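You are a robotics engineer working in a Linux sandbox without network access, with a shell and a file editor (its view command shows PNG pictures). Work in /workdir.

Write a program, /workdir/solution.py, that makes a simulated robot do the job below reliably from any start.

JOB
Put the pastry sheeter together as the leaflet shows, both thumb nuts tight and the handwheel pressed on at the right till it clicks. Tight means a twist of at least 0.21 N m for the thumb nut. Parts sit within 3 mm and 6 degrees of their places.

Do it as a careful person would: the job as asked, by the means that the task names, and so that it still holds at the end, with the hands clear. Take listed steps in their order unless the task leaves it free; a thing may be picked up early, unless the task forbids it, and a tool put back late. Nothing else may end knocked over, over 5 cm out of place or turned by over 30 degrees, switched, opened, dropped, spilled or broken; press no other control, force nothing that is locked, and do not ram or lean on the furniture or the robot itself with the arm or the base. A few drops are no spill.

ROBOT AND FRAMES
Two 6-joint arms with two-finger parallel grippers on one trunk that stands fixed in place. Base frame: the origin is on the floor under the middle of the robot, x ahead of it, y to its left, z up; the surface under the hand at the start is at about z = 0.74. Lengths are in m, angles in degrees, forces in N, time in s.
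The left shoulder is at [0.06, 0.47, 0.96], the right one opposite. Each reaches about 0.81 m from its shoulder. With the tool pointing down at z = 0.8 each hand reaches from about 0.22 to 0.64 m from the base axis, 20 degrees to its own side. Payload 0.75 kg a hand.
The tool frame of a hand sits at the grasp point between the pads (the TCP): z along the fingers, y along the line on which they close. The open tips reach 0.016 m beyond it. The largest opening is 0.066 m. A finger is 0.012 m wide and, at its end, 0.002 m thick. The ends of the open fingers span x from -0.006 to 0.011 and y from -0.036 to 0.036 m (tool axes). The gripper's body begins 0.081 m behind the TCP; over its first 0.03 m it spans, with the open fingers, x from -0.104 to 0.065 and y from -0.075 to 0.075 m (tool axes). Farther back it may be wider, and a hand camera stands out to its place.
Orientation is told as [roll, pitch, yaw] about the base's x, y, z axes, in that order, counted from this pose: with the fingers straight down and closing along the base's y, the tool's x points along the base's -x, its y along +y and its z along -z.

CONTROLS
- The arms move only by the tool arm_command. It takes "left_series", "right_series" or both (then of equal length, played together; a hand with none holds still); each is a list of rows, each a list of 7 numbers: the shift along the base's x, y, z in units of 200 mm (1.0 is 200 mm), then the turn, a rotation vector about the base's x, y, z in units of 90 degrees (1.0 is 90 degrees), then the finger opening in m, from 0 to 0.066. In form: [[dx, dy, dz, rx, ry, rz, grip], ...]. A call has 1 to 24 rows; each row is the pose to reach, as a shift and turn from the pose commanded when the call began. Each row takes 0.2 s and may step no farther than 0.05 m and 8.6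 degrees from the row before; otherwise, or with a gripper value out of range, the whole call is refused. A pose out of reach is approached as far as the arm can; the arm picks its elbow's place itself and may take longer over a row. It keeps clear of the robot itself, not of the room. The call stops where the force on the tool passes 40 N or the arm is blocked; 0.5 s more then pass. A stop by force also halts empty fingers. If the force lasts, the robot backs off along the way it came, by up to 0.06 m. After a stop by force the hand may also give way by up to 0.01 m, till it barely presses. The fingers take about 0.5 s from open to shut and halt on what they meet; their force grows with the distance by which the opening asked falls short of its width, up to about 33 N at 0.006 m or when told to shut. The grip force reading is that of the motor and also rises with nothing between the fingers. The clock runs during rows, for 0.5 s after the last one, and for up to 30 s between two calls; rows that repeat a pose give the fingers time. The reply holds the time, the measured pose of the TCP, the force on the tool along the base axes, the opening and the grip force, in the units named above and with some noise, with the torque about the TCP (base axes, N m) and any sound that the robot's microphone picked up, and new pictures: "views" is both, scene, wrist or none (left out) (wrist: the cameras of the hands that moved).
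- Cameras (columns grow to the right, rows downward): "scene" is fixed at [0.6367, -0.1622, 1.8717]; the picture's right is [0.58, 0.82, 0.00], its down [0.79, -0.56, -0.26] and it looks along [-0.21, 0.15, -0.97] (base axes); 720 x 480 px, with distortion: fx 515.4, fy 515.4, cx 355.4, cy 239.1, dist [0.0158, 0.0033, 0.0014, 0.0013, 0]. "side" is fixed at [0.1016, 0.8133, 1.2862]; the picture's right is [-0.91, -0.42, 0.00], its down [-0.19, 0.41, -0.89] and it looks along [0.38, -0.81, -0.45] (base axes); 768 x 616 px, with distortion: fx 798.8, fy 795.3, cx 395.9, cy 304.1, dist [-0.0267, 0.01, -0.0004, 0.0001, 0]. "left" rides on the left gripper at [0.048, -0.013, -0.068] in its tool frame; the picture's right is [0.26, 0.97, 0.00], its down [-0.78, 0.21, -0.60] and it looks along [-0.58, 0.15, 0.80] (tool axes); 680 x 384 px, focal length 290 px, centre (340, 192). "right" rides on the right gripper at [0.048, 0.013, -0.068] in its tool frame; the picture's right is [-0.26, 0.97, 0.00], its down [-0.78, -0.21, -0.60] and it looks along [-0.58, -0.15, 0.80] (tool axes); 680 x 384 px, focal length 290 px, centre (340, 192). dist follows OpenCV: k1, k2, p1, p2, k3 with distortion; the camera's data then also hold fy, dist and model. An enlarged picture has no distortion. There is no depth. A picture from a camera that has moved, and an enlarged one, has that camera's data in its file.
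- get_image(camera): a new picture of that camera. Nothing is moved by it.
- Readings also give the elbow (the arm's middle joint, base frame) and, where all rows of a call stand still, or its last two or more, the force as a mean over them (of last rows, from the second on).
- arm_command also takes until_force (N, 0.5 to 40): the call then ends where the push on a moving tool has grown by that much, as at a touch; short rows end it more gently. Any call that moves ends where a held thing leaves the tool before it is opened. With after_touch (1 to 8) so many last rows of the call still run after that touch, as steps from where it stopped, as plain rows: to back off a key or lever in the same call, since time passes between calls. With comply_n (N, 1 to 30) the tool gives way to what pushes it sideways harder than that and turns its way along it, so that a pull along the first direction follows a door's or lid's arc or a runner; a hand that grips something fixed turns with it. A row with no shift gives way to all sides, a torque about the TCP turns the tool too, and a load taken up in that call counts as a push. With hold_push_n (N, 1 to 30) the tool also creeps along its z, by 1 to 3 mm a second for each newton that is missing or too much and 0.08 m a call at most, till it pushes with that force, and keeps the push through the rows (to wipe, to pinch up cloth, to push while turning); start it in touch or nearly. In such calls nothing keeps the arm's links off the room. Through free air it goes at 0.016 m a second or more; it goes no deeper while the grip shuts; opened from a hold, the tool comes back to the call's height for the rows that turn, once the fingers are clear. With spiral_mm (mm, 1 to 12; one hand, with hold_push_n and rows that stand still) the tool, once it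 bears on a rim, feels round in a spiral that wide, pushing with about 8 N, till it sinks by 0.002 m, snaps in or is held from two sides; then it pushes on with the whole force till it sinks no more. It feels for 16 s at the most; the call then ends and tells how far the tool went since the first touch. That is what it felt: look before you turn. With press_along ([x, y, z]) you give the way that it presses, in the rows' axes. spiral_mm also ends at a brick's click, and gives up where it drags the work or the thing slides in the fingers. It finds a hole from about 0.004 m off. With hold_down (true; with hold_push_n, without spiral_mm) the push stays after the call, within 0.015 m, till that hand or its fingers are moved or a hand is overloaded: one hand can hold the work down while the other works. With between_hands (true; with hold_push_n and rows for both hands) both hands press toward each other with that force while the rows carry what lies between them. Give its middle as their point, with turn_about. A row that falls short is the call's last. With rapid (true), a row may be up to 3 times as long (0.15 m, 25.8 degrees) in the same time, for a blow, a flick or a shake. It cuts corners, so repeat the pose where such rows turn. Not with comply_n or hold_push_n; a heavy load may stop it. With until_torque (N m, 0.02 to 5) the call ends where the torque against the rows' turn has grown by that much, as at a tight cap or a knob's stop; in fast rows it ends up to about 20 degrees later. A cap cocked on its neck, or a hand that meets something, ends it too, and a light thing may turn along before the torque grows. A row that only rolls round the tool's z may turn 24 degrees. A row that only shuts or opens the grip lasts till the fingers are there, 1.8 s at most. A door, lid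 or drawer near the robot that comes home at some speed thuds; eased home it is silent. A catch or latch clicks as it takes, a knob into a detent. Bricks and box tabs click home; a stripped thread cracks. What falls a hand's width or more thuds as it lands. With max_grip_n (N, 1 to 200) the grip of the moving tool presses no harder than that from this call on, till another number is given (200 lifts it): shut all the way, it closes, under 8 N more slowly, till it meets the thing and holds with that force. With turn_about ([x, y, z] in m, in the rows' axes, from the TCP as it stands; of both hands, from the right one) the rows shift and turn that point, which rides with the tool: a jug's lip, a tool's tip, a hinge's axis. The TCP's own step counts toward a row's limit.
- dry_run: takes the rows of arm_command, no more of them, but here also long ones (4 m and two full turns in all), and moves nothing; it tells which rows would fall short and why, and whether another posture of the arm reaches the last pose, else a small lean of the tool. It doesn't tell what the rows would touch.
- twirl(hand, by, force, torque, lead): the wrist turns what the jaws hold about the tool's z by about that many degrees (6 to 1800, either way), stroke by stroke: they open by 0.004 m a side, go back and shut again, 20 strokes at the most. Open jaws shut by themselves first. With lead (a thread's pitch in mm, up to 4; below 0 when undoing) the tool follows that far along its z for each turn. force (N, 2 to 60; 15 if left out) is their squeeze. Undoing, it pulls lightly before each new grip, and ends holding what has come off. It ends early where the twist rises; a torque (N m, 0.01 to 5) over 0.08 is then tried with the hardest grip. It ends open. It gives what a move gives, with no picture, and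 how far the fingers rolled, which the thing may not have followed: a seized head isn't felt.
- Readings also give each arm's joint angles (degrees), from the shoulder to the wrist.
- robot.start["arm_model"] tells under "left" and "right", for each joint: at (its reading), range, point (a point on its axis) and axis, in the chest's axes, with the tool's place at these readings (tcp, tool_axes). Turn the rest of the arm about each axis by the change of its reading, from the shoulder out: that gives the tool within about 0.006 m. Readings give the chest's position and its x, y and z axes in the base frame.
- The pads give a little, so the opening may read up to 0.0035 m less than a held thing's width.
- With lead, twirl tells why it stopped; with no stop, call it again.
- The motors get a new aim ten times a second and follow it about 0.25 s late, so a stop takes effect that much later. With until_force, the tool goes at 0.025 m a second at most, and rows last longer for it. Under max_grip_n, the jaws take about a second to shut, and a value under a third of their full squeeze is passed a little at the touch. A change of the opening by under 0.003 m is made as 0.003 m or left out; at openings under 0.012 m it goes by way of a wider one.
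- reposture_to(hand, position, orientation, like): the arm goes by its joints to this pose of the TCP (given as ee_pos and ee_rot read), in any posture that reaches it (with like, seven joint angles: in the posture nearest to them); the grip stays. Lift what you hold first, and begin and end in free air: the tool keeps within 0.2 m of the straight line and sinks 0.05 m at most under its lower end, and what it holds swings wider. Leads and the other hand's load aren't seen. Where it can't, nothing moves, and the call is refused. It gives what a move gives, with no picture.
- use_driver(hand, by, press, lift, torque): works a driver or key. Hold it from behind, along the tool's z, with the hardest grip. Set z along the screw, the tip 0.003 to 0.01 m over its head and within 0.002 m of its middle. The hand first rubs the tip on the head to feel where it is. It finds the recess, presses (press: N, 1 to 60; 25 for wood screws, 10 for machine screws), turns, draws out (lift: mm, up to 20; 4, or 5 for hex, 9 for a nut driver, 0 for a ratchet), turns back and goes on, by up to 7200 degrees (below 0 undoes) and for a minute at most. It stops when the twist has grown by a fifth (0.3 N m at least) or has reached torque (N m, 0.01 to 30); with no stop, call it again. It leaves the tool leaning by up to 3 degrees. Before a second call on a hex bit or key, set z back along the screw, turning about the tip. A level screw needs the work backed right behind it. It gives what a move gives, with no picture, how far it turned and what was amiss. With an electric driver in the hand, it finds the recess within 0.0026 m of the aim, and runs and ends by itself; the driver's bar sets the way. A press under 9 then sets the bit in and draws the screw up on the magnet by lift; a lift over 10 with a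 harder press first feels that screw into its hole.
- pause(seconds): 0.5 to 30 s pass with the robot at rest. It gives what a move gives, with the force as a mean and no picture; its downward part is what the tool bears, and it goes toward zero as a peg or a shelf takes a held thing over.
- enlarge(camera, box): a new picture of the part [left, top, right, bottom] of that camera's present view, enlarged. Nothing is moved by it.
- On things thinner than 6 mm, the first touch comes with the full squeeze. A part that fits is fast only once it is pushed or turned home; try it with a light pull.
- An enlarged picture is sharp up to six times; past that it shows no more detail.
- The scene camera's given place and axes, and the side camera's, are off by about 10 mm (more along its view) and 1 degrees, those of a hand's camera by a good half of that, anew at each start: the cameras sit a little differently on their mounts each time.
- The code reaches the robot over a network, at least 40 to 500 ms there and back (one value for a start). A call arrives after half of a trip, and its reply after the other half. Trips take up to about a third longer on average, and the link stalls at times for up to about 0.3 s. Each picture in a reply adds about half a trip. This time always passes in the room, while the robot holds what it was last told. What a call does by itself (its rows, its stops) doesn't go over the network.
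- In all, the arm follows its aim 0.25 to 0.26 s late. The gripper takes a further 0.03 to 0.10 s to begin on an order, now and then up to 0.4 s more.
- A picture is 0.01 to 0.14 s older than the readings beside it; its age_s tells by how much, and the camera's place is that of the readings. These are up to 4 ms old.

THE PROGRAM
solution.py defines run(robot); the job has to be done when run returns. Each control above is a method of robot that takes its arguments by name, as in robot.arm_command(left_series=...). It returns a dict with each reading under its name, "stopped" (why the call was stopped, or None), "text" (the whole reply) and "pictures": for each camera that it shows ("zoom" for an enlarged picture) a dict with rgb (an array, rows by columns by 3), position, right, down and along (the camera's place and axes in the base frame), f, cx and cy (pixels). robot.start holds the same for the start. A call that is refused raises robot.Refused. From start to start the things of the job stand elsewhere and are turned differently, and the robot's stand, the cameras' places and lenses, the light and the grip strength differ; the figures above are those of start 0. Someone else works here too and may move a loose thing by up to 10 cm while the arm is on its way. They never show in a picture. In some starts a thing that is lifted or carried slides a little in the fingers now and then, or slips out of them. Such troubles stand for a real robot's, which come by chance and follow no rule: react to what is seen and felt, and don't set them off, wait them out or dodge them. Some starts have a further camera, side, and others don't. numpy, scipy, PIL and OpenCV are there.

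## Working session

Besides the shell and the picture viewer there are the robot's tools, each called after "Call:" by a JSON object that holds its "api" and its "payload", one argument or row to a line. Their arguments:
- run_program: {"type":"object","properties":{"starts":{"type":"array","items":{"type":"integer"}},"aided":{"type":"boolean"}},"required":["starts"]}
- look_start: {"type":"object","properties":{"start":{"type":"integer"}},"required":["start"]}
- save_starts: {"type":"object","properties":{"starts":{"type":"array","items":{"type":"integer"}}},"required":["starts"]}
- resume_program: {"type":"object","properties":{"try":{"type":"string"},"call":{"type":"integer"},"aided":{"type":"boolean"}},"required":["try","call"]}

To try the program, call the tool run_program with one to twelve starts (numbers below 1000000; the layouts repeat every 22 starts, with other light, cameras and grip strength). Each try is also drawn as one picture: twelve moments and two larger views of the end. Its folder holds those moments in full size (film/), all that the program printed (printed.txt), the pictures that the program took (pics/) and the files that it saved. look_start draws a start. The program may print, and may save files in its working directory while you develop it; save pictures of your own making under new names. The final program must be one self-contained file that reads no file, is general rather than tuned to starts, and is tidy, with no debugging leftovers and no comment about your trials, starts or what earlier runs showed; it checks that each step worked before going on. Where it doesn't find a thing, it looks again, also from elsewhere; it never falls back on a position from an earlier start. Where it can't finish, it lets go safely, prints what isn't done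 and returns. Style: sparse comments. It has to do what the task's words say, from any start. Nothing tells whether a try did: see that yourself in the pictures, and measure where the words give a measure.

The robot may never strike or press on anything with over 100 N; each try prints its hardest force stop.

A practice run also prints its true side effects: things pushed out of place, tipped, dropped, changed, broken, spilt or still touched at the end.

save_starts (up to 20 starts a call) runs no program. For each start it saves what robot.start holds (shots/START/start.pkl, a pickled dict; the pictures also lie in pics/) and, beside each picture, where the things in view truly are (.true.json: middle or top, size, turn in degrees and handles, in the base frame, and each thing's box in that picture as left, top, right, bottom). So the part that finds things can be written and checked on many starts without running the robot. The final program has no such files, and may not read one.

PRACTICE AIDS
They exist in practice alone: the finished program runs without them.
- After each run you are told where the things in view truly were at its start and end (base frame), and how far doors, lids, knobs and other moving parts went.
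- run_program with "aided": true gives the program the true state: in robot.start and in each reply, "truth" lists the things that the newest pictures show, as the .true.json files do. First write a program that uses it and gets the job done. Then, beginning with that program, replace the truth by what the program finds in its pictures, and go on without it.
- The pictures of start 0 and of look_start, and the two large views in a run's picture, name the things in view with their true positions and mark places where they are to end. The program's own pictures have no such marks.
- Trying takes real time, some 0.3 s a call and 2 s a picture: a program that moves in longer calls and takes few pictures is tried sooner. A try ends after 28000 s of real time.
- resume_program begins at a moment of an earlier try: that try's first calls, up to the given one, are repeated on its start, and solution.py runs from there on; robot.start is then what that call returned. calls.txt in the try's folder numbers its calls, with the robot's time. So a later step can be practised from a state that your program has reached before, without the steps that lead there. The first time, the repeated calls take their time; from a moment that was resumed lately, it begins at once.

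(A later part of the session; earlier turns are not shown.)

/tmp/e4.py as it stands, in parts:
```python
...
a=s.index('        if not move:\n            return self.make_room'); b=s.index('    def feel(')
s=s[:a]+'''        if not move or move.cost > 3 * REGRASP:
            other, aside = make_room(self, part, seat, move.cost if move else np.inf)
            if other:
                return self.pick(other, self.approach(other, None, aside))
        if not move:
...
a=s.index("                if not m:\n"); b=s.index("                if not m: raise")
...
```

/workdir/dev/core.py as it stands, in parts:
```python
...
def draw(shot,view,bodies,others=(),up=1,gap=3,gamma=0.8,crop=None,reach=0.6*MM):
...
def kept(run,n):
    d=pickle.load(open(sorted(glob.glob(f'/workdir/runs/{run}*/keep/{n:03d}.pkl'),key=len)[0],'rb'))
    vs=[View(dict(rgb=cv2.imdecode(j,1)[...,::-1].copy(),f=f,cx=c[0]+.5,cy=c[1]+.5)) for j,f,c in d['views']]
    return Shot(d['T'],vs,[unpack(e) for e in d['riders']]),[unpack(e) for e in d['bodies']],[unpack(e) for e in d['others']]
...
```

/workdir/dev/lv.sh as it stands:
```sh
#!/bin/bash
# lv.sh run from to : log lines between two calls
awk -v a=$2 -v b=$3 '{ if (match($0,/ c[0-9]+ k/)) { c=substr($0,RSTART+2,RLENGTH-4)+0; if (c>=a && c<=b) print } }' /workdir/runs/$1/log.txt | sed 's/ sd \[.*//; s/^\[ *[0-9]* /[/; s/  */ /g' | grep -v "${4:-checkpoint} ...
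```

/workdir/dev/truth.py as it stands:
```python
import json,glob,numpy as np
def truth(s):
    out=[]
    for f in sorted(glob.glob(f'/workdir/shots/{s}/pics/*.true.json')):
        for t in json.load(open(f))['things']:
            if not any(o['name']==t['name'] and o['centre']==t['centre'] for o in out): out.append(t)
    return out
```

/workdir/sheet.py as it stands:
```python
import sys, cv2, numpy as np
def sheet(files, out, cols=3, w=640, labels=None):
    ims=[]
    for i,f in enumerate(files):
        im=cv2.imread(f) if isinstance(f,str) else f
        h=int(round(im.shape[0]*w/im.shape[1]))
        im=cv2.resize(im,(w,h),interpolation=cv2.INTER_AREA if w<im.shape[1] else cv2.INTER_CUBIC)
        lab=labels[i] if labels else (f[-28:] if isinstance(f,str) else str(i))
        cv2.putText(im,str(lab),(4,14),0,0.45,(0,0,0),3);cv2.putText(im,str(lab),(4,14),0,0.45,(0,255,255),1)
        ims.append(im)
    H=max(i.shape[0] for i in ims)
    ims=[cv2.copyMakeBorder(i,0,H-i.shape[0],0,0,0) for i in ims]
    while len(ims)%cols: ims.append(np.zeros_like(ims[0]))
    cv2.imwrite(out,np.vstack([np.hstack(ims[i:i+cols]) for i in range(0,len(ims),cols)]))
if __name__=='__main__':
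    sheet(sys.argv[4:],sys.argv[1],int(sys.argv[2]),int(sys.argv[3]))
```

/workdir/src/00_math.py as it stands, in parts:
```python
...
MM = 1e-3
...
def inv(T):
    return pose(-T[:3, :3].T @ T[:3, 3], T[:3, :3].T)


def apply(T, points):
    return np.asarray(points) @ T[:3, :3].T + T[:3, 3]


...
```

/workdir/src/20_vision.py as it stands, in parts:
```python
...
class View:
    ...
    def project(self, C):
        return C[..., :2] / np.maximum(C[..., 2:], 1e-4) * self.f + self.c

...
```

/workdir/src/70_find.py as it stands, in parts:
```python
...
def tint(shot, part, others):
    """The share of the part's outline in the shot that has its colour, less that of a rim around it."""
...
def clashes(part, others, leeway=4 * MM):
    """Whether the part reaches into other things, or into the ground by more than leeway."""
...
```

Call:
{"api": "run_program", "payload": {
  "starts": [1233,1234,1240,1241,1243,1244,1245,1248,1249,1250,1251,1252]
}}

```text
start 1233: the program ran to its end; ended at 1617 s after 880 calls; force stops 0; side effects: none; picture: runs/047_start1233/film.png
truly, at the start (base frame, m): flour pan middle [0.474, -0.285, 0.763], turned -90.0 degrees; lower bearing middle [0.397, 0.502, 0.75], turned -87.0 degrees; lower bearing middle [0.347, 0.318, 0.768], turned 44.0 degrees; gap block middle [0.348, 0.424, 0.775], turned 173.0 degrees; gap block middle [0.45, 0.521, 0.757], turned 28.0 degrees; top block middle [0.556, 0.472, 0.768], turned 5.0 degrees; top block middle [0.479, -0.109, 0.768], turned 115.0 degrees; steel roller middle [0.565, 0.326, 0.777], turned 0.0 degrees; wooden roller middle [0.645, 0.334, 0.777], turned 0.0 degrees; dough table middle [0.554, -0.255, 0.766], turned -90.0 degrees; dough table middle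 [0.629, -0.333, 0.766], turned 88.0 degrees; finger guard middle [0.385, 0.045, 0.777], turned -90.0 degrees; bridge plate middle [0.481, 0.335, 0.777], turned -90.0 degrees; thumb nut middle [0.393, -0.214, 0.764], turned -145.0 degrees; thumb nut middle [0.372, -0.45, 0.749], turned 147.0 degrees; handwheel middle [0.407, -0.154, 0.793], turned 0.0 degrees
truly, at the end (base frame, m): flour pan middle [0.555, 0.044, 0.778], turned 89.0 degrees; lower bearing middle [0.554, -0.04, 0.808], turned -91.0 degrees; lower bearing middle [0.556, 0.13, 0.808], turned -90.0 degrees; gap block middle [0.554, -0.04, 0.842], turned 89.0 degrees; gap block middle [0.556, 0.13, 0.842], turned -90.0 degrees; top block middle [0.556, 0.129, 0.876], turned 90.0 degrees; top block middle [0.554, -0.041, 0.876], turned 89.0 degrees; steel roller middle [0.555, 0.037, 0.815], turned 0.0 degrees; wooden roller middle [0.555, 0.045, 0.856], turned 0.0 degrees; dough table middle [0.616, 0.044, 0.832], turned -90.0 degrees; dough table middle [0.493, 0.045, 0.832], turned 90.0 degrees; finger guard middle [0.519, 0.046, 0.871], turned -91.0 degrees; bridge plate middle [0.555, 0.044, 0.904], turned -90.0 degrees; thumb nut middle [0.534, 0.13, 0.905], turned 97.0 degrees; thumb nut middle [0.575, -0.041, 0.905], turned -169.0 degrees; handwheel middle [0.554, -0.078, 0.815], turned 0.0 degrees
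The left thumb nut holds 0.40 N m.
The right thumb nut holds 0.38 N m.
The handwheel has clicked.
The sheeter is put together.

start 1234: the program ran to its end; ended at 1860 s after 820 calls; force stops 0; side effects: none; picture: runs/047_start1234/film.png
truly, at the start (base frame, m): flour pan middle [0.439, -0.445, 0.763], turned 84.0 degrees; lower bearing middle [0.396, 0.395, 0.768], turned -2.0 degrees; lower bearing middle [0.49, 0.422, 0.753], turned -12.0 degrees; gap block middle [0.36, 0.244, 0.775], turned 97.0 degrees; gap block middle [0.326, 0.173, 0.775], turned 170.0 degrees; top block middle [0.333, 0.307, 0.768], turned -14.0 degrees; top block middle [0.348, 0.098, 0.768], turned 53.0 degrees; steel roller middle [0.543, 0.252, 0.777], turned -2.0 degrees; wooden roller middle [0.623, 0.257, 0.777], turned -2.0 degrees; dough table middle [0.52, -0.37, 0.766], turned 89.0 degrees; dough table middle [0.637, -0.41, 0.76], turned -88.0 degrees; finger guard middle [0.352, -0.021, 0.777], turned -92.0 degrees; bridge plate middle [0.459, 0.264, 0.777], turned -92.0 degrees; thumb nut middle [0.304, -0.328, 0.764], turned -116.0 degrees; thumb nut middle [0.301, -0.467, 0.749], turned 131.0 degrees; handwheel middle [0.365, -0.221, 0.793], turned -2.0 degrees
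truly, at the end (base frame, m): flour pan middle [0.521, -0.027, 0.778], turned -93.0 degrees; lower bearing middle [0.518, -0.113, 0.808], turned 87.0 degrees; lower bearing middle [0.525, 0.057, 0.808], turned 87.0 degrees; gap block middle [0.526, 0.057, 0.842], turned -93.0 degrees; gap block middle [0.518, -0.114, 0.842], turned 87.0 degrees; top block middle [0.525, 0.056, 0.876], turned -93.0 degrees; top block middle [0.518, -0.113, 0.876], turned -93.0 degrees; steel roller middle [0.522, -0.036, 0.815], turned 177.0 degrees; wooden roller middle [0.523, -0.028, 0.856], turned -3.0 degrees; dough table middle [0.583, -0.032, 0.832], turned -93.0 degrees; dough table middle [0.46, -0.026, 0.832], turned -93.0 degrees; finger guard middle [0.485, -0.028, 0.871], turned -93.0 degrees; bridge plate middle [0.522, -0.029, 0.904], turned -93.0 degrees; thumb nut middle [0.504, 0.057, 0.905], turned -40.0 degrees; thumb nut middle [0.539, -0.114, 0.905], turned 20.0 degrees; handwheel middle [0.516, -0.151, 0.815], turned -3.0 degrees
The left thumb nut holds 0.43 N m.
The right thumb nut holds 0.42 N m.
The handwheel has clicked.
The sheeter is put together.

start 1240: the program ran to its end; ended at 1660 s after 824 calls; force stops 0; side effects: none; picture: runs/047_start1240/film.png
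truly, at the start (base frame, m): flour pan middle [0.441, -0.336, 0.763], turned -92.0 degrees; lower bearing middle [0.54, 0.443, 0.75], turned 42.0 degrees; lower bearing middle [0.361, 0.174, 0.768], turned -24.0 degrees; gap block middle [0.379, 0.395, 0.775], turned -66.0 degrees; gap block middle [0.356, 0.283, 0.775], turned -155.0 degrees; top block middle [0.47, 0.132, 0.768], turned -157.0 degrees; top block middle [0.325, 0.086, 0.768], turned 143.0 degrees; steel roller middle [0.548, 0.273, 0.777], turned -2.0 degrees; wooden roller middle [0.628, 0.279, 0.777], turned -2.0 degrees; dough table middle [0.522, -0.308, 0.766], turned -92.0 degrees; dough table middle [0.64, -0.371, 0.766], turned -117.0 degrees; finger guard middle [0.36, -0.004, 0.777], turned -92.0 degrees; bridge plate middle [0.463, 0.284, 0.777], turned -92.0 degrees; thumb nut middle [0.362, -0.304, 0.764], turned -92.0 degrees; thumb nut middle [0.358, -0.429, 0.764], turned 31.0 degrees; handwheel middle [0.377, -0.203, 0.793], turned -2.0 degrees
truly, at the end (base frame, m): flour pan middle [0.531, -0.007, 0.778], turned -92.0 degrees; lower bearing middle [0.527, -0.094, 0.808], turned 88.0 degrees; lower bearing middle [0.532, 0.077, 0.808], turned -92.0 degrees; gap block middle [0.533, 0.077, 0.842], turned 88.0 degrees; gap block middle [0.527, -0.094, 0.842], turned -92.0 degrees; top block middle [0.532, 0.077, 0.876], turned -92.0 degrees; top block middle [0.527, -0.094, 0.876], turned 88.0 degrees; steel roller middle [0.529, -0.016, 0.815], turned -2.0 degrees; wooden roller middle [0.53, -0.009, 0.856], turned -2.0 degrees; dough table middle [0.592, -0.011, 0.832], turned -92.0 degrees; dough table middle [0.469, -0.006, 0.832], turned -92.0 degrees; finger guard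 middle [0.493, -0.007, 0.871], turned -92.0 degrees; bridge plate middle [0.53, -0.009, 0.904], turned -92.0 degrees; thumb nut middle [0.512, 0.077, 0.905], turned -168.0 degrees; thumb nut middle [0.548, -0.094, 0.905], turned 168.0 degrees; handwheel middle [0.525, -0.131, 0.815], turned -2.0 degrees
The left thumb nut holds 0.31 N m.
The right thumb nut holds 0.39 N m.
The handwheel has clicked.
The sheeter is put together.

start 1241: the program ran to its end; ended at 1536 s after 810 calls; force stops 0; side effects: none; picture: runs/047_start1241/film.png
truly, at the start (base frame, m): flour pan middle [0.454, -0.32, 0.763], turned -87.0 degrees; lower bearing middle [0.365, 0.174, 0.768], turned -61.0 degrees; lower bearing middle [0.441, 0.474, 0.75], turned 149.0 degrees; gap block middle [0.333, 0.404, 0.775], turned 108.0 degrees; gap block middle [0.441, 0.164, 0.775], turned -4.0 degrees; top block middle [0.506, 0.153, 0.768], turned 61.0 degrees; top block middle [0.367, 0.295, 0.768], turned 156.0 degrees; steel roller middle [0.511, 0.295, 0.777], turned 3.0 degrees; wooden roller middle [0.591, 0.308, 0.777], turned 3.0 degrees; dough table middle [0.533, -0.286, 0.766], turned -87.0 degrees; dough table middle [0.689, -0.348, 0.764], turned 6.0 degrees; finger guard middle [0.347, 0.004, 0.777], turned -87.0 degrees; bridge plate middle [0.427, 0.299, 0.777], turned -87.0 degrees; thumb nut middle [0.467, -0.205, 0.764], turned -104.0 degrees; thumb nut middle [0.335, -0.301, 0.764], turned -124.0 degrees; handwheel middle [0.38, -0.193, 0.793], turned 3.0 degrees
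truly, at the end (base frame, m): flour pan middle [0.517, 0.013, 0.778], turned -87.0 degrees; lower bearing middle [0.522, -0.072, 0.808], turned -87.0 degrees; lower bearing middle [0.513, 0.099, 0.808], turned -87.0 degrees; gap block middle [0.513, 0.099, 0.842], turned -87.0 degrees; gap block middle [0.522, -0.072, 0.842], turned 93.0 degrees; top block middle [0.521, -0.072, 0.876], turned -87.0 degrees; top block middle [0.513, 0.099, 0.876], turned 93.0 degrees; steel roller middle [0.518, 0.006, 0.815], turned 3.0 degrees; wooden roller middle [0.518, 0.013, 0.856], turned 3.0 degrees; dough table middle [0.579, 0.017, 0.832], turned 93.0 degrees; dough table middle [0.455, 0.01, 0.832], turned 93.0 degrees; finger guard middle [0.481, 0.011, 0.871], turned -87.0 degrees; bridge plate middle [0.517, 0.013, 0.904], turned 93.0 degrees; thumb nut middle [0.491, 0.097, 0.905], turned -179.0 degrees; thumb nut middle [0.542, -0.07, 0.905], turned -51.0 degrees; handwheel middle [0.524, -0.109, 0.815], turned 3.0 degrees
The left thumb nut holds 0.49 N m.
The right thumb nut holds 0.43 N m.
The handwheel has clicked.
The sheeter is put together.

start 1243: the program ran to its end; ended at 1532 s after 768 calls; force stops 0; side effects: none; picture: runs/047_start1243/film.png
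truly, at the start (base frame, m): flour pan middle [0.418, -0.348, 0.763], turned -92.0 degrees; lower bearing middle [0.349, 0.362, 0.768], turned 171.0 degrees; lower bearing middle [0.416, 0.407, 0.768], turned -138.0 degrees; gap block middle [0.307, 0.118, 0.775], turned 167.0 degrees; gap block middle [0.327, 0.411, 0.775], turned -90.0 degrees; top block middle [0.406, 0.137, 0.768], turned 159.0 degrees; top block middle [0.454, 0.131, 0.768], turned 31.0 degrees; steel roller middle [0.528, 0.26, 0.777], turned -2.0 degrees; wooden roller middle [0.608, 0.266, 0.777], turned -2.0 degrees; dough table middle [0.499, -0.321, 0.766], turned -92.0 degrees; dough table middle [0.59, -0.411, 0.766], turned -108.0 degrees; finger guard middle [0.339, -0.015, 0.777], turned -92.0 degrees; bridge plate middle [0.444, 0.271, 0.777], turned -92.0 degrees; thumb nut middle [0.309, -0.322, 0.764], turned -59.0 degrees; thumb nut middle [0.388, -0.462, 0.749], turned 80.0 degrees; handwheel middle [0.355, -0.214, 0.793], turned -2.0 degrees
truly, at the end (base frame, m): flour pan middle [0.509, -0.021, 0.778], turned 88.0 degrees; lower bearing middle [0.507, -0.106, 0.808], turned 88.0 degrees; lower bearing middle [0.513, 0.064, 0.808], turned 88.0 degrees; gap block middle [0.506, -0.106, 0.842], turned 88.0 degrees; gap block middle [0.512, 0.064, 0.842], turned 88.0 degrees; top block middle [0.512, 0.064, 0.876], turned 88.0 degrees; top block middle [0.507, -0.106, 0.876], turned 88.0 degrees; steel roller middle [0.51, -0.028, 0.815], turned -2.0 degrees; wooden roller middle [0.51, -0.02, 0.856], turned -2.0 degrees; dough table middle [0.571, -0.023, 0.832], turned -92.0 degrees; dough table middle [0.448, -0.018, 0.832], turned -92.0 degrees; finger guard middle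 [0.474, -0.019, 0.871], turned -92.0 degrees; bridge plate middle [0.51, -0.021, 0.904], turned -92.0 degrees; thumb nut middle [0.491, 0.065, 0.905], turned 162.0 degrees; thumb nut middle [0.527, -0.107, 0.905], turned -16.0 degrees; handwheel middle [0.506, -0.143, 0.815], turned -2.0 degrees
The left thumb nut holds 0.47 N m.
The right thumb nut holds 0.50 N m.
The handwheel has clicked.
The sheeter is put together.

start 1244: the program ran to its end; ended at 1632 s after 808 calls; force stops 0; side effects: none; picture: runs/047_start1244/film.png
truly, at the start (base frame, m): flour pan middle [0.435, -0.481, 0.763], turned -81.0 degrees; lower bearing middle [0.315, 0.26, 0.768], turned 67.0 degrees; lower bearing middle [0.244, 0.23, 0.768], turned -118.0 degrees; gap block middle [0.272, 0.156, 0.775], turned 128.0 degrees; gap block middle [0.265, 0.067, 0.775], turned -81.0 degrees; top block middle [0.25, 0.012, 0.768], turned 168.0 degrees; top block middle [0.25, -0.064, 0.768], turned -128.0 degrees; steel roller middle [0.425, 0.137, 0.777], turned 9.0 degrees; wooden roller middle [0.503, 0.158, 0.777], turned 9.0 degrees; dough table middle [0.51, -0.439, 0.766], turned -81.0 degrees; dough table middle [0.666, -0.464, 0.76], turned -102.0 degrees; finger guard middle [0.294, -0.17, 0.777], turned -81.0 degrees; bridge plate middle [0.341, 0.132, 0.777], turned -81.0 degrees; thumb nut middle [0.362, -0.486, 0.764], turned -93.0 degrees; thumb nut middle [0.354, -0.565, 0.764], turned -51.0 degrees; handwheel middle [0.347, -0.362, 0.793], turned 9.0 degrees
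truly, at the end (base frame, m): flour pan middle [0.461, -0.143, 0.778], turned 99.0 degrees; lower bearing middle [0.475, -0.227, 0.808], turned -81.0 degrees; lower bearing middle [0.447, -0.058, 0.808], turned 99.0 degrees; gap block middle [0.448, -0.058, 0.842], turned 99.0 degrees; gap block middle [0.475, -0.226, 0.842], turned -81.0 degrees; top block middle [0.448, -0.058, 0.876], turned -81.0 degrees; top block middle [0.475, -0.227, 0.876], turned -81.0 degrees; steel roller middle [0.462, -0.149, 0.815], turned 9.0 degrees; wooden roller middle [0.462, -0.143, 0.856], turned 9.0 degrees; dough table middle [0.523, -0.132, 0.832], turned 100.0 degrees; dough table middle [0.399, -0.152, 0.832], turned -81.0 degrees; finger guard middle [0.426, -0.148, 0.871], turned -81.0 degrees; bridge plate middle [0.461, -0.142, 0.904], turned -81.0 degrees; thumb nut middle [0.427, -0.062, 0.905], turned 137.0 degrees; thumb nut middle [0.496, -0.223, 0.905], turned -171.0 degrees; handwheel middle [0.481, -0.263, 0.815], turned 9.0 degrees
The left thumb nut holds 0.46 N m.
The right thumb nut holds 0.45 N m.
The handwheel has clicked.
The sheeter is put together.

start 1245: the program ran to its end; ended at 1503 s after 716 calls; force stops 0; side effects: none; picture: runs/047_start1245/film.png
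truly, at the start (base frame, m): flour pan middle [0.382, -0.3, 0.763], turned -89.0 degrees; lower bearing middle [0.367, 0.451, 0.768], turned 129.0 degrees; lower bearing middle [0.269, 0.4, 0.768], turned 123.0 degrees; gap block middle [0.388, 0.197, 0.775], turned -84.0 degrees; gap block middle [0.296, 0.267, 0.775], turned -89.0 degrees; top block middle [0.272, 0.229, 0.768], turned -74.0 degrees; top block middle [0.279, 0.177, 0.768], turned 101.0 degrees; steel roller middle [0.465, 0.313, 0.777], turned 1.0 degrees; wooden roller middle [0.545, 0.322, 0.777], turned 1.0 degrees; dough table middle [0.462, -0.269, 0.766], turned -89.0 degrees; dough table middle [0.552, -0.268, 0.766], turned -89.0 degrees; finger guard middle [0.289, 0.029, 0.777], turned -89.0 degrees; bridge plate middle [0.38, 0.32, 0.777], turned -89.0 degrees; thumb nut middle [0.264, -0.304, 0.764], turned -12.0 degrees; thumb nut middle [0.28, -0.418, 0.749], turned -13.0 degrees; handwheel middle [0.313, -0.169, 0.793], turned 1.0 degrees
truly, at the end (base frame, m): flour pan middle [0.458, 0.031, 0.778], turned 91.0 degrees; lower bearing middle [0.458, 0.117, 0.808], turned -89.0 degrees; lower bearing middle [0.46, -0.053, 0.808], turned -89.0 degrees; gap block middle [0.46, -0.054, 0.842], turned -89.0 degrees; gap block middle [0.457, 0.117, 0.842], turned 91.0 degrees; top block middle [0.458, 0.117, 0.876], turned 91.0 degrees; top block middle [0.459, -0.054, 0.876], turned -89.0 degrees; steel roller middle [0.459, 0.024, 0.815], turned 1.0 degrees; wooden roller middle [0.458, 0.032, 0.856], turned 1.0 degrees; dough table middle [0.521, 0.032, 0.832], turned 91.0 degrees; dough table middle [0.396, 0.031, 0.832], turned -90.0 degrees; finger guard middle [0.424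, 0.03, 0.871], turned -89.0 degrees; bridge plate middle [0.46, 0.031, 0.904], turned 91.0 degrees; thumb nut middle [0.437, 0.116, 0.905], turned -116.0 degrees; thumb nut middle [0.481, -0.053, 0.905], turned -138.0 degrees; handwheel middle [0.46, -0.091, 0.815], turned 1.0 degrees
The left thumb nut holds 0.44 N m.
The right thumb nut holds 0.42 N m.
The handwheel has clicked.
The sheeter is put together.

start 1248: the program ran to its end; ended at 1631 s after 810 calls; force stops 0; side effects: none; picture: runs/047_start1248/film.png
truly, at the start (base frame, m): flour pan middle [0.398, -0.284, 0.763], turned -81.0 degrees; lower bearing middle [0.262, 0.452, 0.768], turned -40.0 degrees; lower bearing middle [0.208, 0.454, 0.768], turned -160.0 degrees; gap block middle [0.304, 0.19, 0.775], turned 152.0 degrees; gap block middle [0.218, 0.08, 0.775], turned -86.0 degrees; top block middle [0.243, 0.338, 0.768], turned 146.0 degrees; top block middle [0.368, 0.182, 0.768], turned -12.0 degrees; steel roller middle [0.394, 0.334, 0.777], turned 9.0 degrees; wooden roller middle [0.471, 0.355, 0.777], turned 9.0 degrees; dough table middle [0.473, -0.242, 0.766], turned -81.0 degrees; dough table middle [0.573, -0.265, 0.766], turned -70.0 degrees; finger guard middle [0.259, 0.029, 0.777], turned -81.0 degrees; bridge plate middle [0.309, 0.33, 0.777], turned -81.0 degrees; thumb nut middle [0.319, -0.233, 0.764], turned 20.0 degrees; thumb nut middle [0.322, -0.322, 0.764], turned -78.0 degrees; handwheel middle [0.311, -0.164, 0.793], turned 9.0 degrees
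truly, at the end (base frame, m): flour pan middle [0.426, 0.056, 0.778], turned -81.0 degrees; lower bearing middle [0.414, 0.139, 0.808], turned -81.0 degrees; lower bearing middle [0.44, -0.029, 0.808], turned 99.0 degrees; gap block middle [0.414, 0.139, 0.842], turned 99.0 degrees; gap block middle [0.44, -0.029, 0.842], turned -81.0 degrees; top block middle [0.414, 0.139, 0.876], turned -81.0 degrees; top block middle [0.44, -0.029, 0.876], turned 99.0 degrees; steel roller middle [0.428, 0.048, 0.815], turned 9.0 degrees; wooden roller middle [0.427, 0.056, 0.856], turned 9.0 degrees; dough table middle [0.488, 0.065, 0.832], turned -81.0 degrees; dough table middle [0.366, 0.046, 0.832], turned -81.0 degrees; finger guard middle [0.392, 0.049, 0.871], turned -81.0 degrees; bridge plate middle [0.428, 0.056, 0.904], turned 99.0 degrees; thumb nut middle [0.393, 0.136, 0.905], turned -48.0 degrees; thumb nut middle [0.461, -0.026, 0.905], turned -3.0 degrees; handwheel middle [0.446, -0.066, 0.815], turned 9.0 degrees
The left thumb nut holds 0.41 N m.
The right thumb nut holds 0.54 N m.
The handwheel has clicked.
The sheeter is put together.

start 1249: the program ran to its end; ended at 1788 s after 782 calls; force stops 0; side effects: none; picture: runs/047_start1249/film.png
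truly, at the start (base frame, m): flour pan middle [0.347, -0.325, 0.763], turned 96.0 degrees; lower bearing middle [0.357, 0.459, 0.75], turned 40.0 degrees; lower bearing middle [0.464, 0.129, 0.768], turned 103.0 degrees; gap block middle [0.356, 0.249, 0.775], turned -141.0 degrees; gap block middle [0.287, 0.031, 0.775], turned 25.0 degrees; top block middle [0.312, 0.175, 0.768], turned -41.0 degrees; top block middle [0.336, -0.104, 0.768], turned -74.0 degrees; steel roller middle [0.538, 0.245, 0.777], turned -9.0 degrees; wooden roller middle [0.619, 0.241, 0.777], turned -9.0 degrees; dough table middle [0.436, -0.327, 0.766], turned -99.0 degrees; dough table middle [0.525, -0.342, 0.766], turned -99.0 degrees; finger guard middle [0.316, -0.004, 0.777], turned -99.0 degrees; bridge plate middle [0.456, 0.267, 0.777], turned -99.0 degrees; thumb nut middle [0.249, -0.311, 0.764], turned 84.0 degrees; thumb nut middle [0.286, -0.45, 0.755], turned -26.0 degrees; handwheel middle [0.306, -0.203, 0.793], turned -9.0 degrees
truly, at the end (base frame, m): flour pan middle [0.484, -0.03, 0.778], turned -99.0 degrees; lower bearing middle [0.497, 0.053, 0.808], turned -99.0 degrees; lower bearing middle [0.47, -0.115, 0.808], turned -99.0 degrees; gap block middle [0.498, 0.053, 0.842], turned 81.0 degrees; gap block middle [0.471, -0.115, 0.842], turned -100.0 degrees; top block middle [0.497, 0.053, 0.876], turned 81.0 degrees; top block middle [0.47, -0.115, 0.876], turned 81.0 degrees; steel roller middle [0.483, -0.038, 0.815], turned -9.0 degrees; wooden roller middle [0.484, -0.031, 0.856], turned -9.0 degrees; dough table middle [0.423, -0.021, 0.832], turned 81.0 degrees; dough table middle [0.546, -0.041, 0.832], turned 81.0 degrees; finger guard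 middle [0.448, -0.025, 0.871], turned -99.0 degrees; bridge plate middle [0.484, -0.031, 0.904], turned -99.0 degrees; thumb nut middle [0.477, 0.056, 0.905], turned -81.0 degrees; thumb nut middle [0.491, -0.118, 0.905], turned 83.0 degrees; handwheel middle [0.464, -0.152, 0.815], turned -9.0 degrees
The left thumb nut holds 0.39 N m.
The right thumb nut holds 0.41 N m.
The handwheel has clicked.
The sheeter is put together.

start 1250: the program ran to its end; ended at 1514 s after 760 calls; force stops 0; side effects: none; picture: runs/047_start1250/film.png
truly, at the start (base frame, m): flour pan middle [0.409, -0.338, 0.763], turned -100.0 degrees; lower bearing middle [0.404, 0.229, 0.768], turned 145.0 degrees; lower bearing middle [0.389, 0.166, 0.768], turned -109.0 degrees; gap block middle [0.355, 0.079, 0.775], turned 127.0 degrees; gap block middle [0.415, 0.477, 0.75], turned -77.0 degrees; top block middle [0.411, -0.14, 0.768], turned -43.0 degrees; top block middle [0.485, 0.134, 0.768], turned 127.0 degrees; steel roller middle [0.607, 0.248, 0.777], turned -10.0 degrees; wooden roller middle [0.687, 0.242, 0.777], turned -10.0 degrees; dough table middle [0.493, -0.322, 0.766], turned -100.0 degrees; dough table middle [0.58, -0.399, 0.766], turned 84.0 degrees; finger guard middle [0.38, 0.003, 0.777], turned -100.0 degrees; bridge plate middle [0.525, 0.271, 0.777], turned -100.0 degrees; thumb nut middle [0.33, -0.321, 0.764], turned 59.0 degrees; thumb nut middle [0.428, -0.457, 0.752], turned 138.0 degrees; handwheel middle [0.366, -0.196, 0.793], turned -10.0 degrees
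truly, at the end (base frame, m): flour pan middle [0.547, -0.027, 0.778], turned -101.0 degrees; lower bearing middle [0.563, 0.056, 0.808], turned -101.0 degrees; lower bearing middle [0.531, -0.111, 0.808], turned 79.0 degrees; gap block middle [0.531, -0.111, 0.842], turned 79.0 degrees; gap block middle [0.562, 0.056, 0.842], turned 79.0 degrees; top block middle [0.531, -0.111, 0.876], turned -100.0 degrees; top block middle [0.562, 0.057, 0.876], turned 79.0 degrees; steel roller middle [0.545, -0.034, 0.815], turned -11.0 degrees; wooden roller middle [0.547, -0.027, 0.856], turned -11.0 degrees; dough table middle [0.608, -0.039, 0.832], turned 79.0 degrees; dough table middle [0.487, -0.016, 0.832], turned -101.0 degrees; finger guard middle [0.512, -0.02, 0.871], turned -101.0 degrees; bridge plate middle [0.547, -0.028, 0.904], turned 79.0 degrees; thumb nut middle [0.542, 0.06, 0.905], turned -29.0 degrees; thumb nut middle [0.552, -0.115, 0.905], turned -114.0 degrees; handwheel middle [0.524, -0.148, 0.815], turned -11.0 degrees
The left thumb nut holds 0.46 N m.
The right thumb nut holds 0.49 N m.
The handwheel has clicked.
The sheeter is put together.

start 1251: the program ran to its end; ended at 1854 s after 918 calls; force stops 0; side effects: none; picture: runs/047_start1251/film.png
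truly, at the start (base frame, m): flour pan middle [0.444, -0.429, 0.763], turned -71.0 degrees; lower bearing middle [0.355, 0.208, 0.768], turned 170.0 degrees; lower bearing middle [0.426, 0.331, 0.768], turned -25.0 degrees; gap block middle [0.5, 0.067, 0.775], turned 124.0 degrees; gap block middle [0.367, 0.056, 0.775], turned -126.0 degrees; top block middle [0.405, 0.106, 0.768], turned -160.0 degrees; top block middle [0.432, 0.04, 0.768], turned -121.0 degrees; steel roller middle [0.565, 0.201, 0.777], turned -2.0 degrees; wooden roller middle [0.646, 0.207, 0.777], turned -2.0 degrees; dough table middle [0.539, -0.38, 0.766], turned -92.0 degrees; dough table middle [0.629, -0.383, 0.766], turned -92.0 degrees; finger guard middle [0.378, -0.075, 0.777], turned -92.0 degrees; bridge plate middle [0.481, 0.212, 0.777], turned -92.0 degrees; thumb nut middle [0.346, -0.336, 0.764], turned -49.0 degrees; thumb nut middle [0.361, -0.479, 0.764], turned 153.0 degrees; handwheel middle [0.394, -0.274, 0.793], turned -2.0 degrees
truly, at the end (base frame, m): flour pan middle [0.548, -0.08, 0.778], turned -92.0 degrees; lower bearing middle [0.546, -0.165, 0.808], turned -92.0 degrees; lower bearing middle [0.551, 0.005, 0.808], turned 88.0 degrees; gap block middle [0.546, -0.165, 0.842], turned -92.0 degrees; gap block middle [0.551, 0.005, 0.842], turned -92.0 degrees; top block middle [0.551, 0.005, 0.876], turned 88.0 degrees; top block middle [0.545, -0.165, 0.876], turned -92.0 degrees; steel roller middle [0.548, -0.087, 0.815], turned 178.0 degrees; wooden roller middle [0.549, -0.081, 0.856], turned -2.0 degrees; dough table middle [0.61, -0.082, 0.832], turned 89.0 degrees; dough table middle [0.486, -0.078, 0.832], turned -92.0 degrees; finger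 guard middle [0.511, -0.079, 0.871], turned -92.0 degrees; bridge plate middle [0.548, -0.079, 0.904], turned -92.0 degrees; thumb nut middle [0.529, 0.006, 0.905], turned -129.0 degrees; thumb nut middle [0.566, -0.166, 0.905], turned 43.0 degrees; handwheel middle [0.545, -0.202, 0.815], turned -2.0 degrees
The left thumb nut holds 0.45 N m.
The right thumb nut holds 0.38 N m.
The handwheel has clicked.
The sheeter is put together.

start 1252: the program ran to its end; ended at 1460 s after 803 calls; force stops 0; side effects: none; picture: runs/047_start1252/film.png
truly, at the start (base frame, m): flour pan middle [0.341, -0.461, 0.763], turned -104.0 degrees; lower bearing middle [0.408, 0.298, 0.768], turned 139.0 degrees; lower bearing middle [0.491, 0.279, 0.768], turned -121.0 degrees; gap block middle [0.383, -0.01, 0.775], turned 167.0 degrees; gap block middle [0.379, 0.111, 0.775], turned 168.0 degrees; top block middle [0.442, 0.022, 0.768], turned -98.0 degrees; top block middle [0.49, -0.009, 0.768], turned -128.0 degrees; steel roller middle [0.58, 0.109, 0.777], turned -14.0 degrees; wooden roller middle [0.66, 0.097, 0.777], turned -14.0 degrees; dough table middle [0.426, -0.452, 0.766], turned -104.0 degrees; dough table middle [0.558, -0.525, 0.765], turned -59.0 degrees; finger guard middle [0.336, -0.119, 0.777], turned -104.0 degrees; bridge plate middle [0.501, 0.138, 0.777], turned -104.0 degrees; thumb nut middle [0.215, -0.453, 0.764], turned -55.0 degrees; thumb nut middle [0.256, -0.502, 0.764], turned -27.0 degrees; handwheel middle [0.308, -0.317, 0.793], turned -14.0 degrees
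truly, at the end (base frame, m): flour pan middle [0.501, -0.162, 0.778], turned 75.0 degrees; lower bearing middle [0.408, 0.298, 0.768], turned 139.0 degrees; lower bearing middle [0.522, -0.079, 0.808], turned 75.0 degrees; gap block middle [0.383, -0.01, 0.775], turned 167.0 degrees; gap block middle [0.379, 0.111, 0.775], turned 168.0 degrees; top block middle [0.442, 0.022, 0.768], turned -98.0 degrees; top block middle [0.49, -0.009, 0.768], turned -128.0 degrees; steel roller middle [0.58, 0.109, 0.777], turned -14.0 degrees; wooden roller middle [0.66, 0.097, 0.777], turned -14.0 degrees; dough table middle [0.426, -0.452, 0.766], turned -104.0 degrees; dough table middle [0.558, -0.525, 0.765], turned -59.0 degrees; finger guard middle [0.336, -0.119, 0.777], turned -104.0 degrees; bridge plate middle [0.501, 0.138, 0.777], turned -104.0 degrees; thumb nut middle [0.215, -0.453, 0.764], turned -55.0 degrees; thumb nut middle [0.256, -0.502, 0.764], turned -27.0 degrees; handwheel middle [0.308, -0.317, 0.793], turned -14.0 degrees
Giving up: no lower bearing is in sight.
Not done: right lower bearing, steel roller, left gap block, right gap block, wooden roller, left top block, right top block, back dough table, front dough table, finger guard, bridge plate, left thumb nut, right thumb nut, handwheel.
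```

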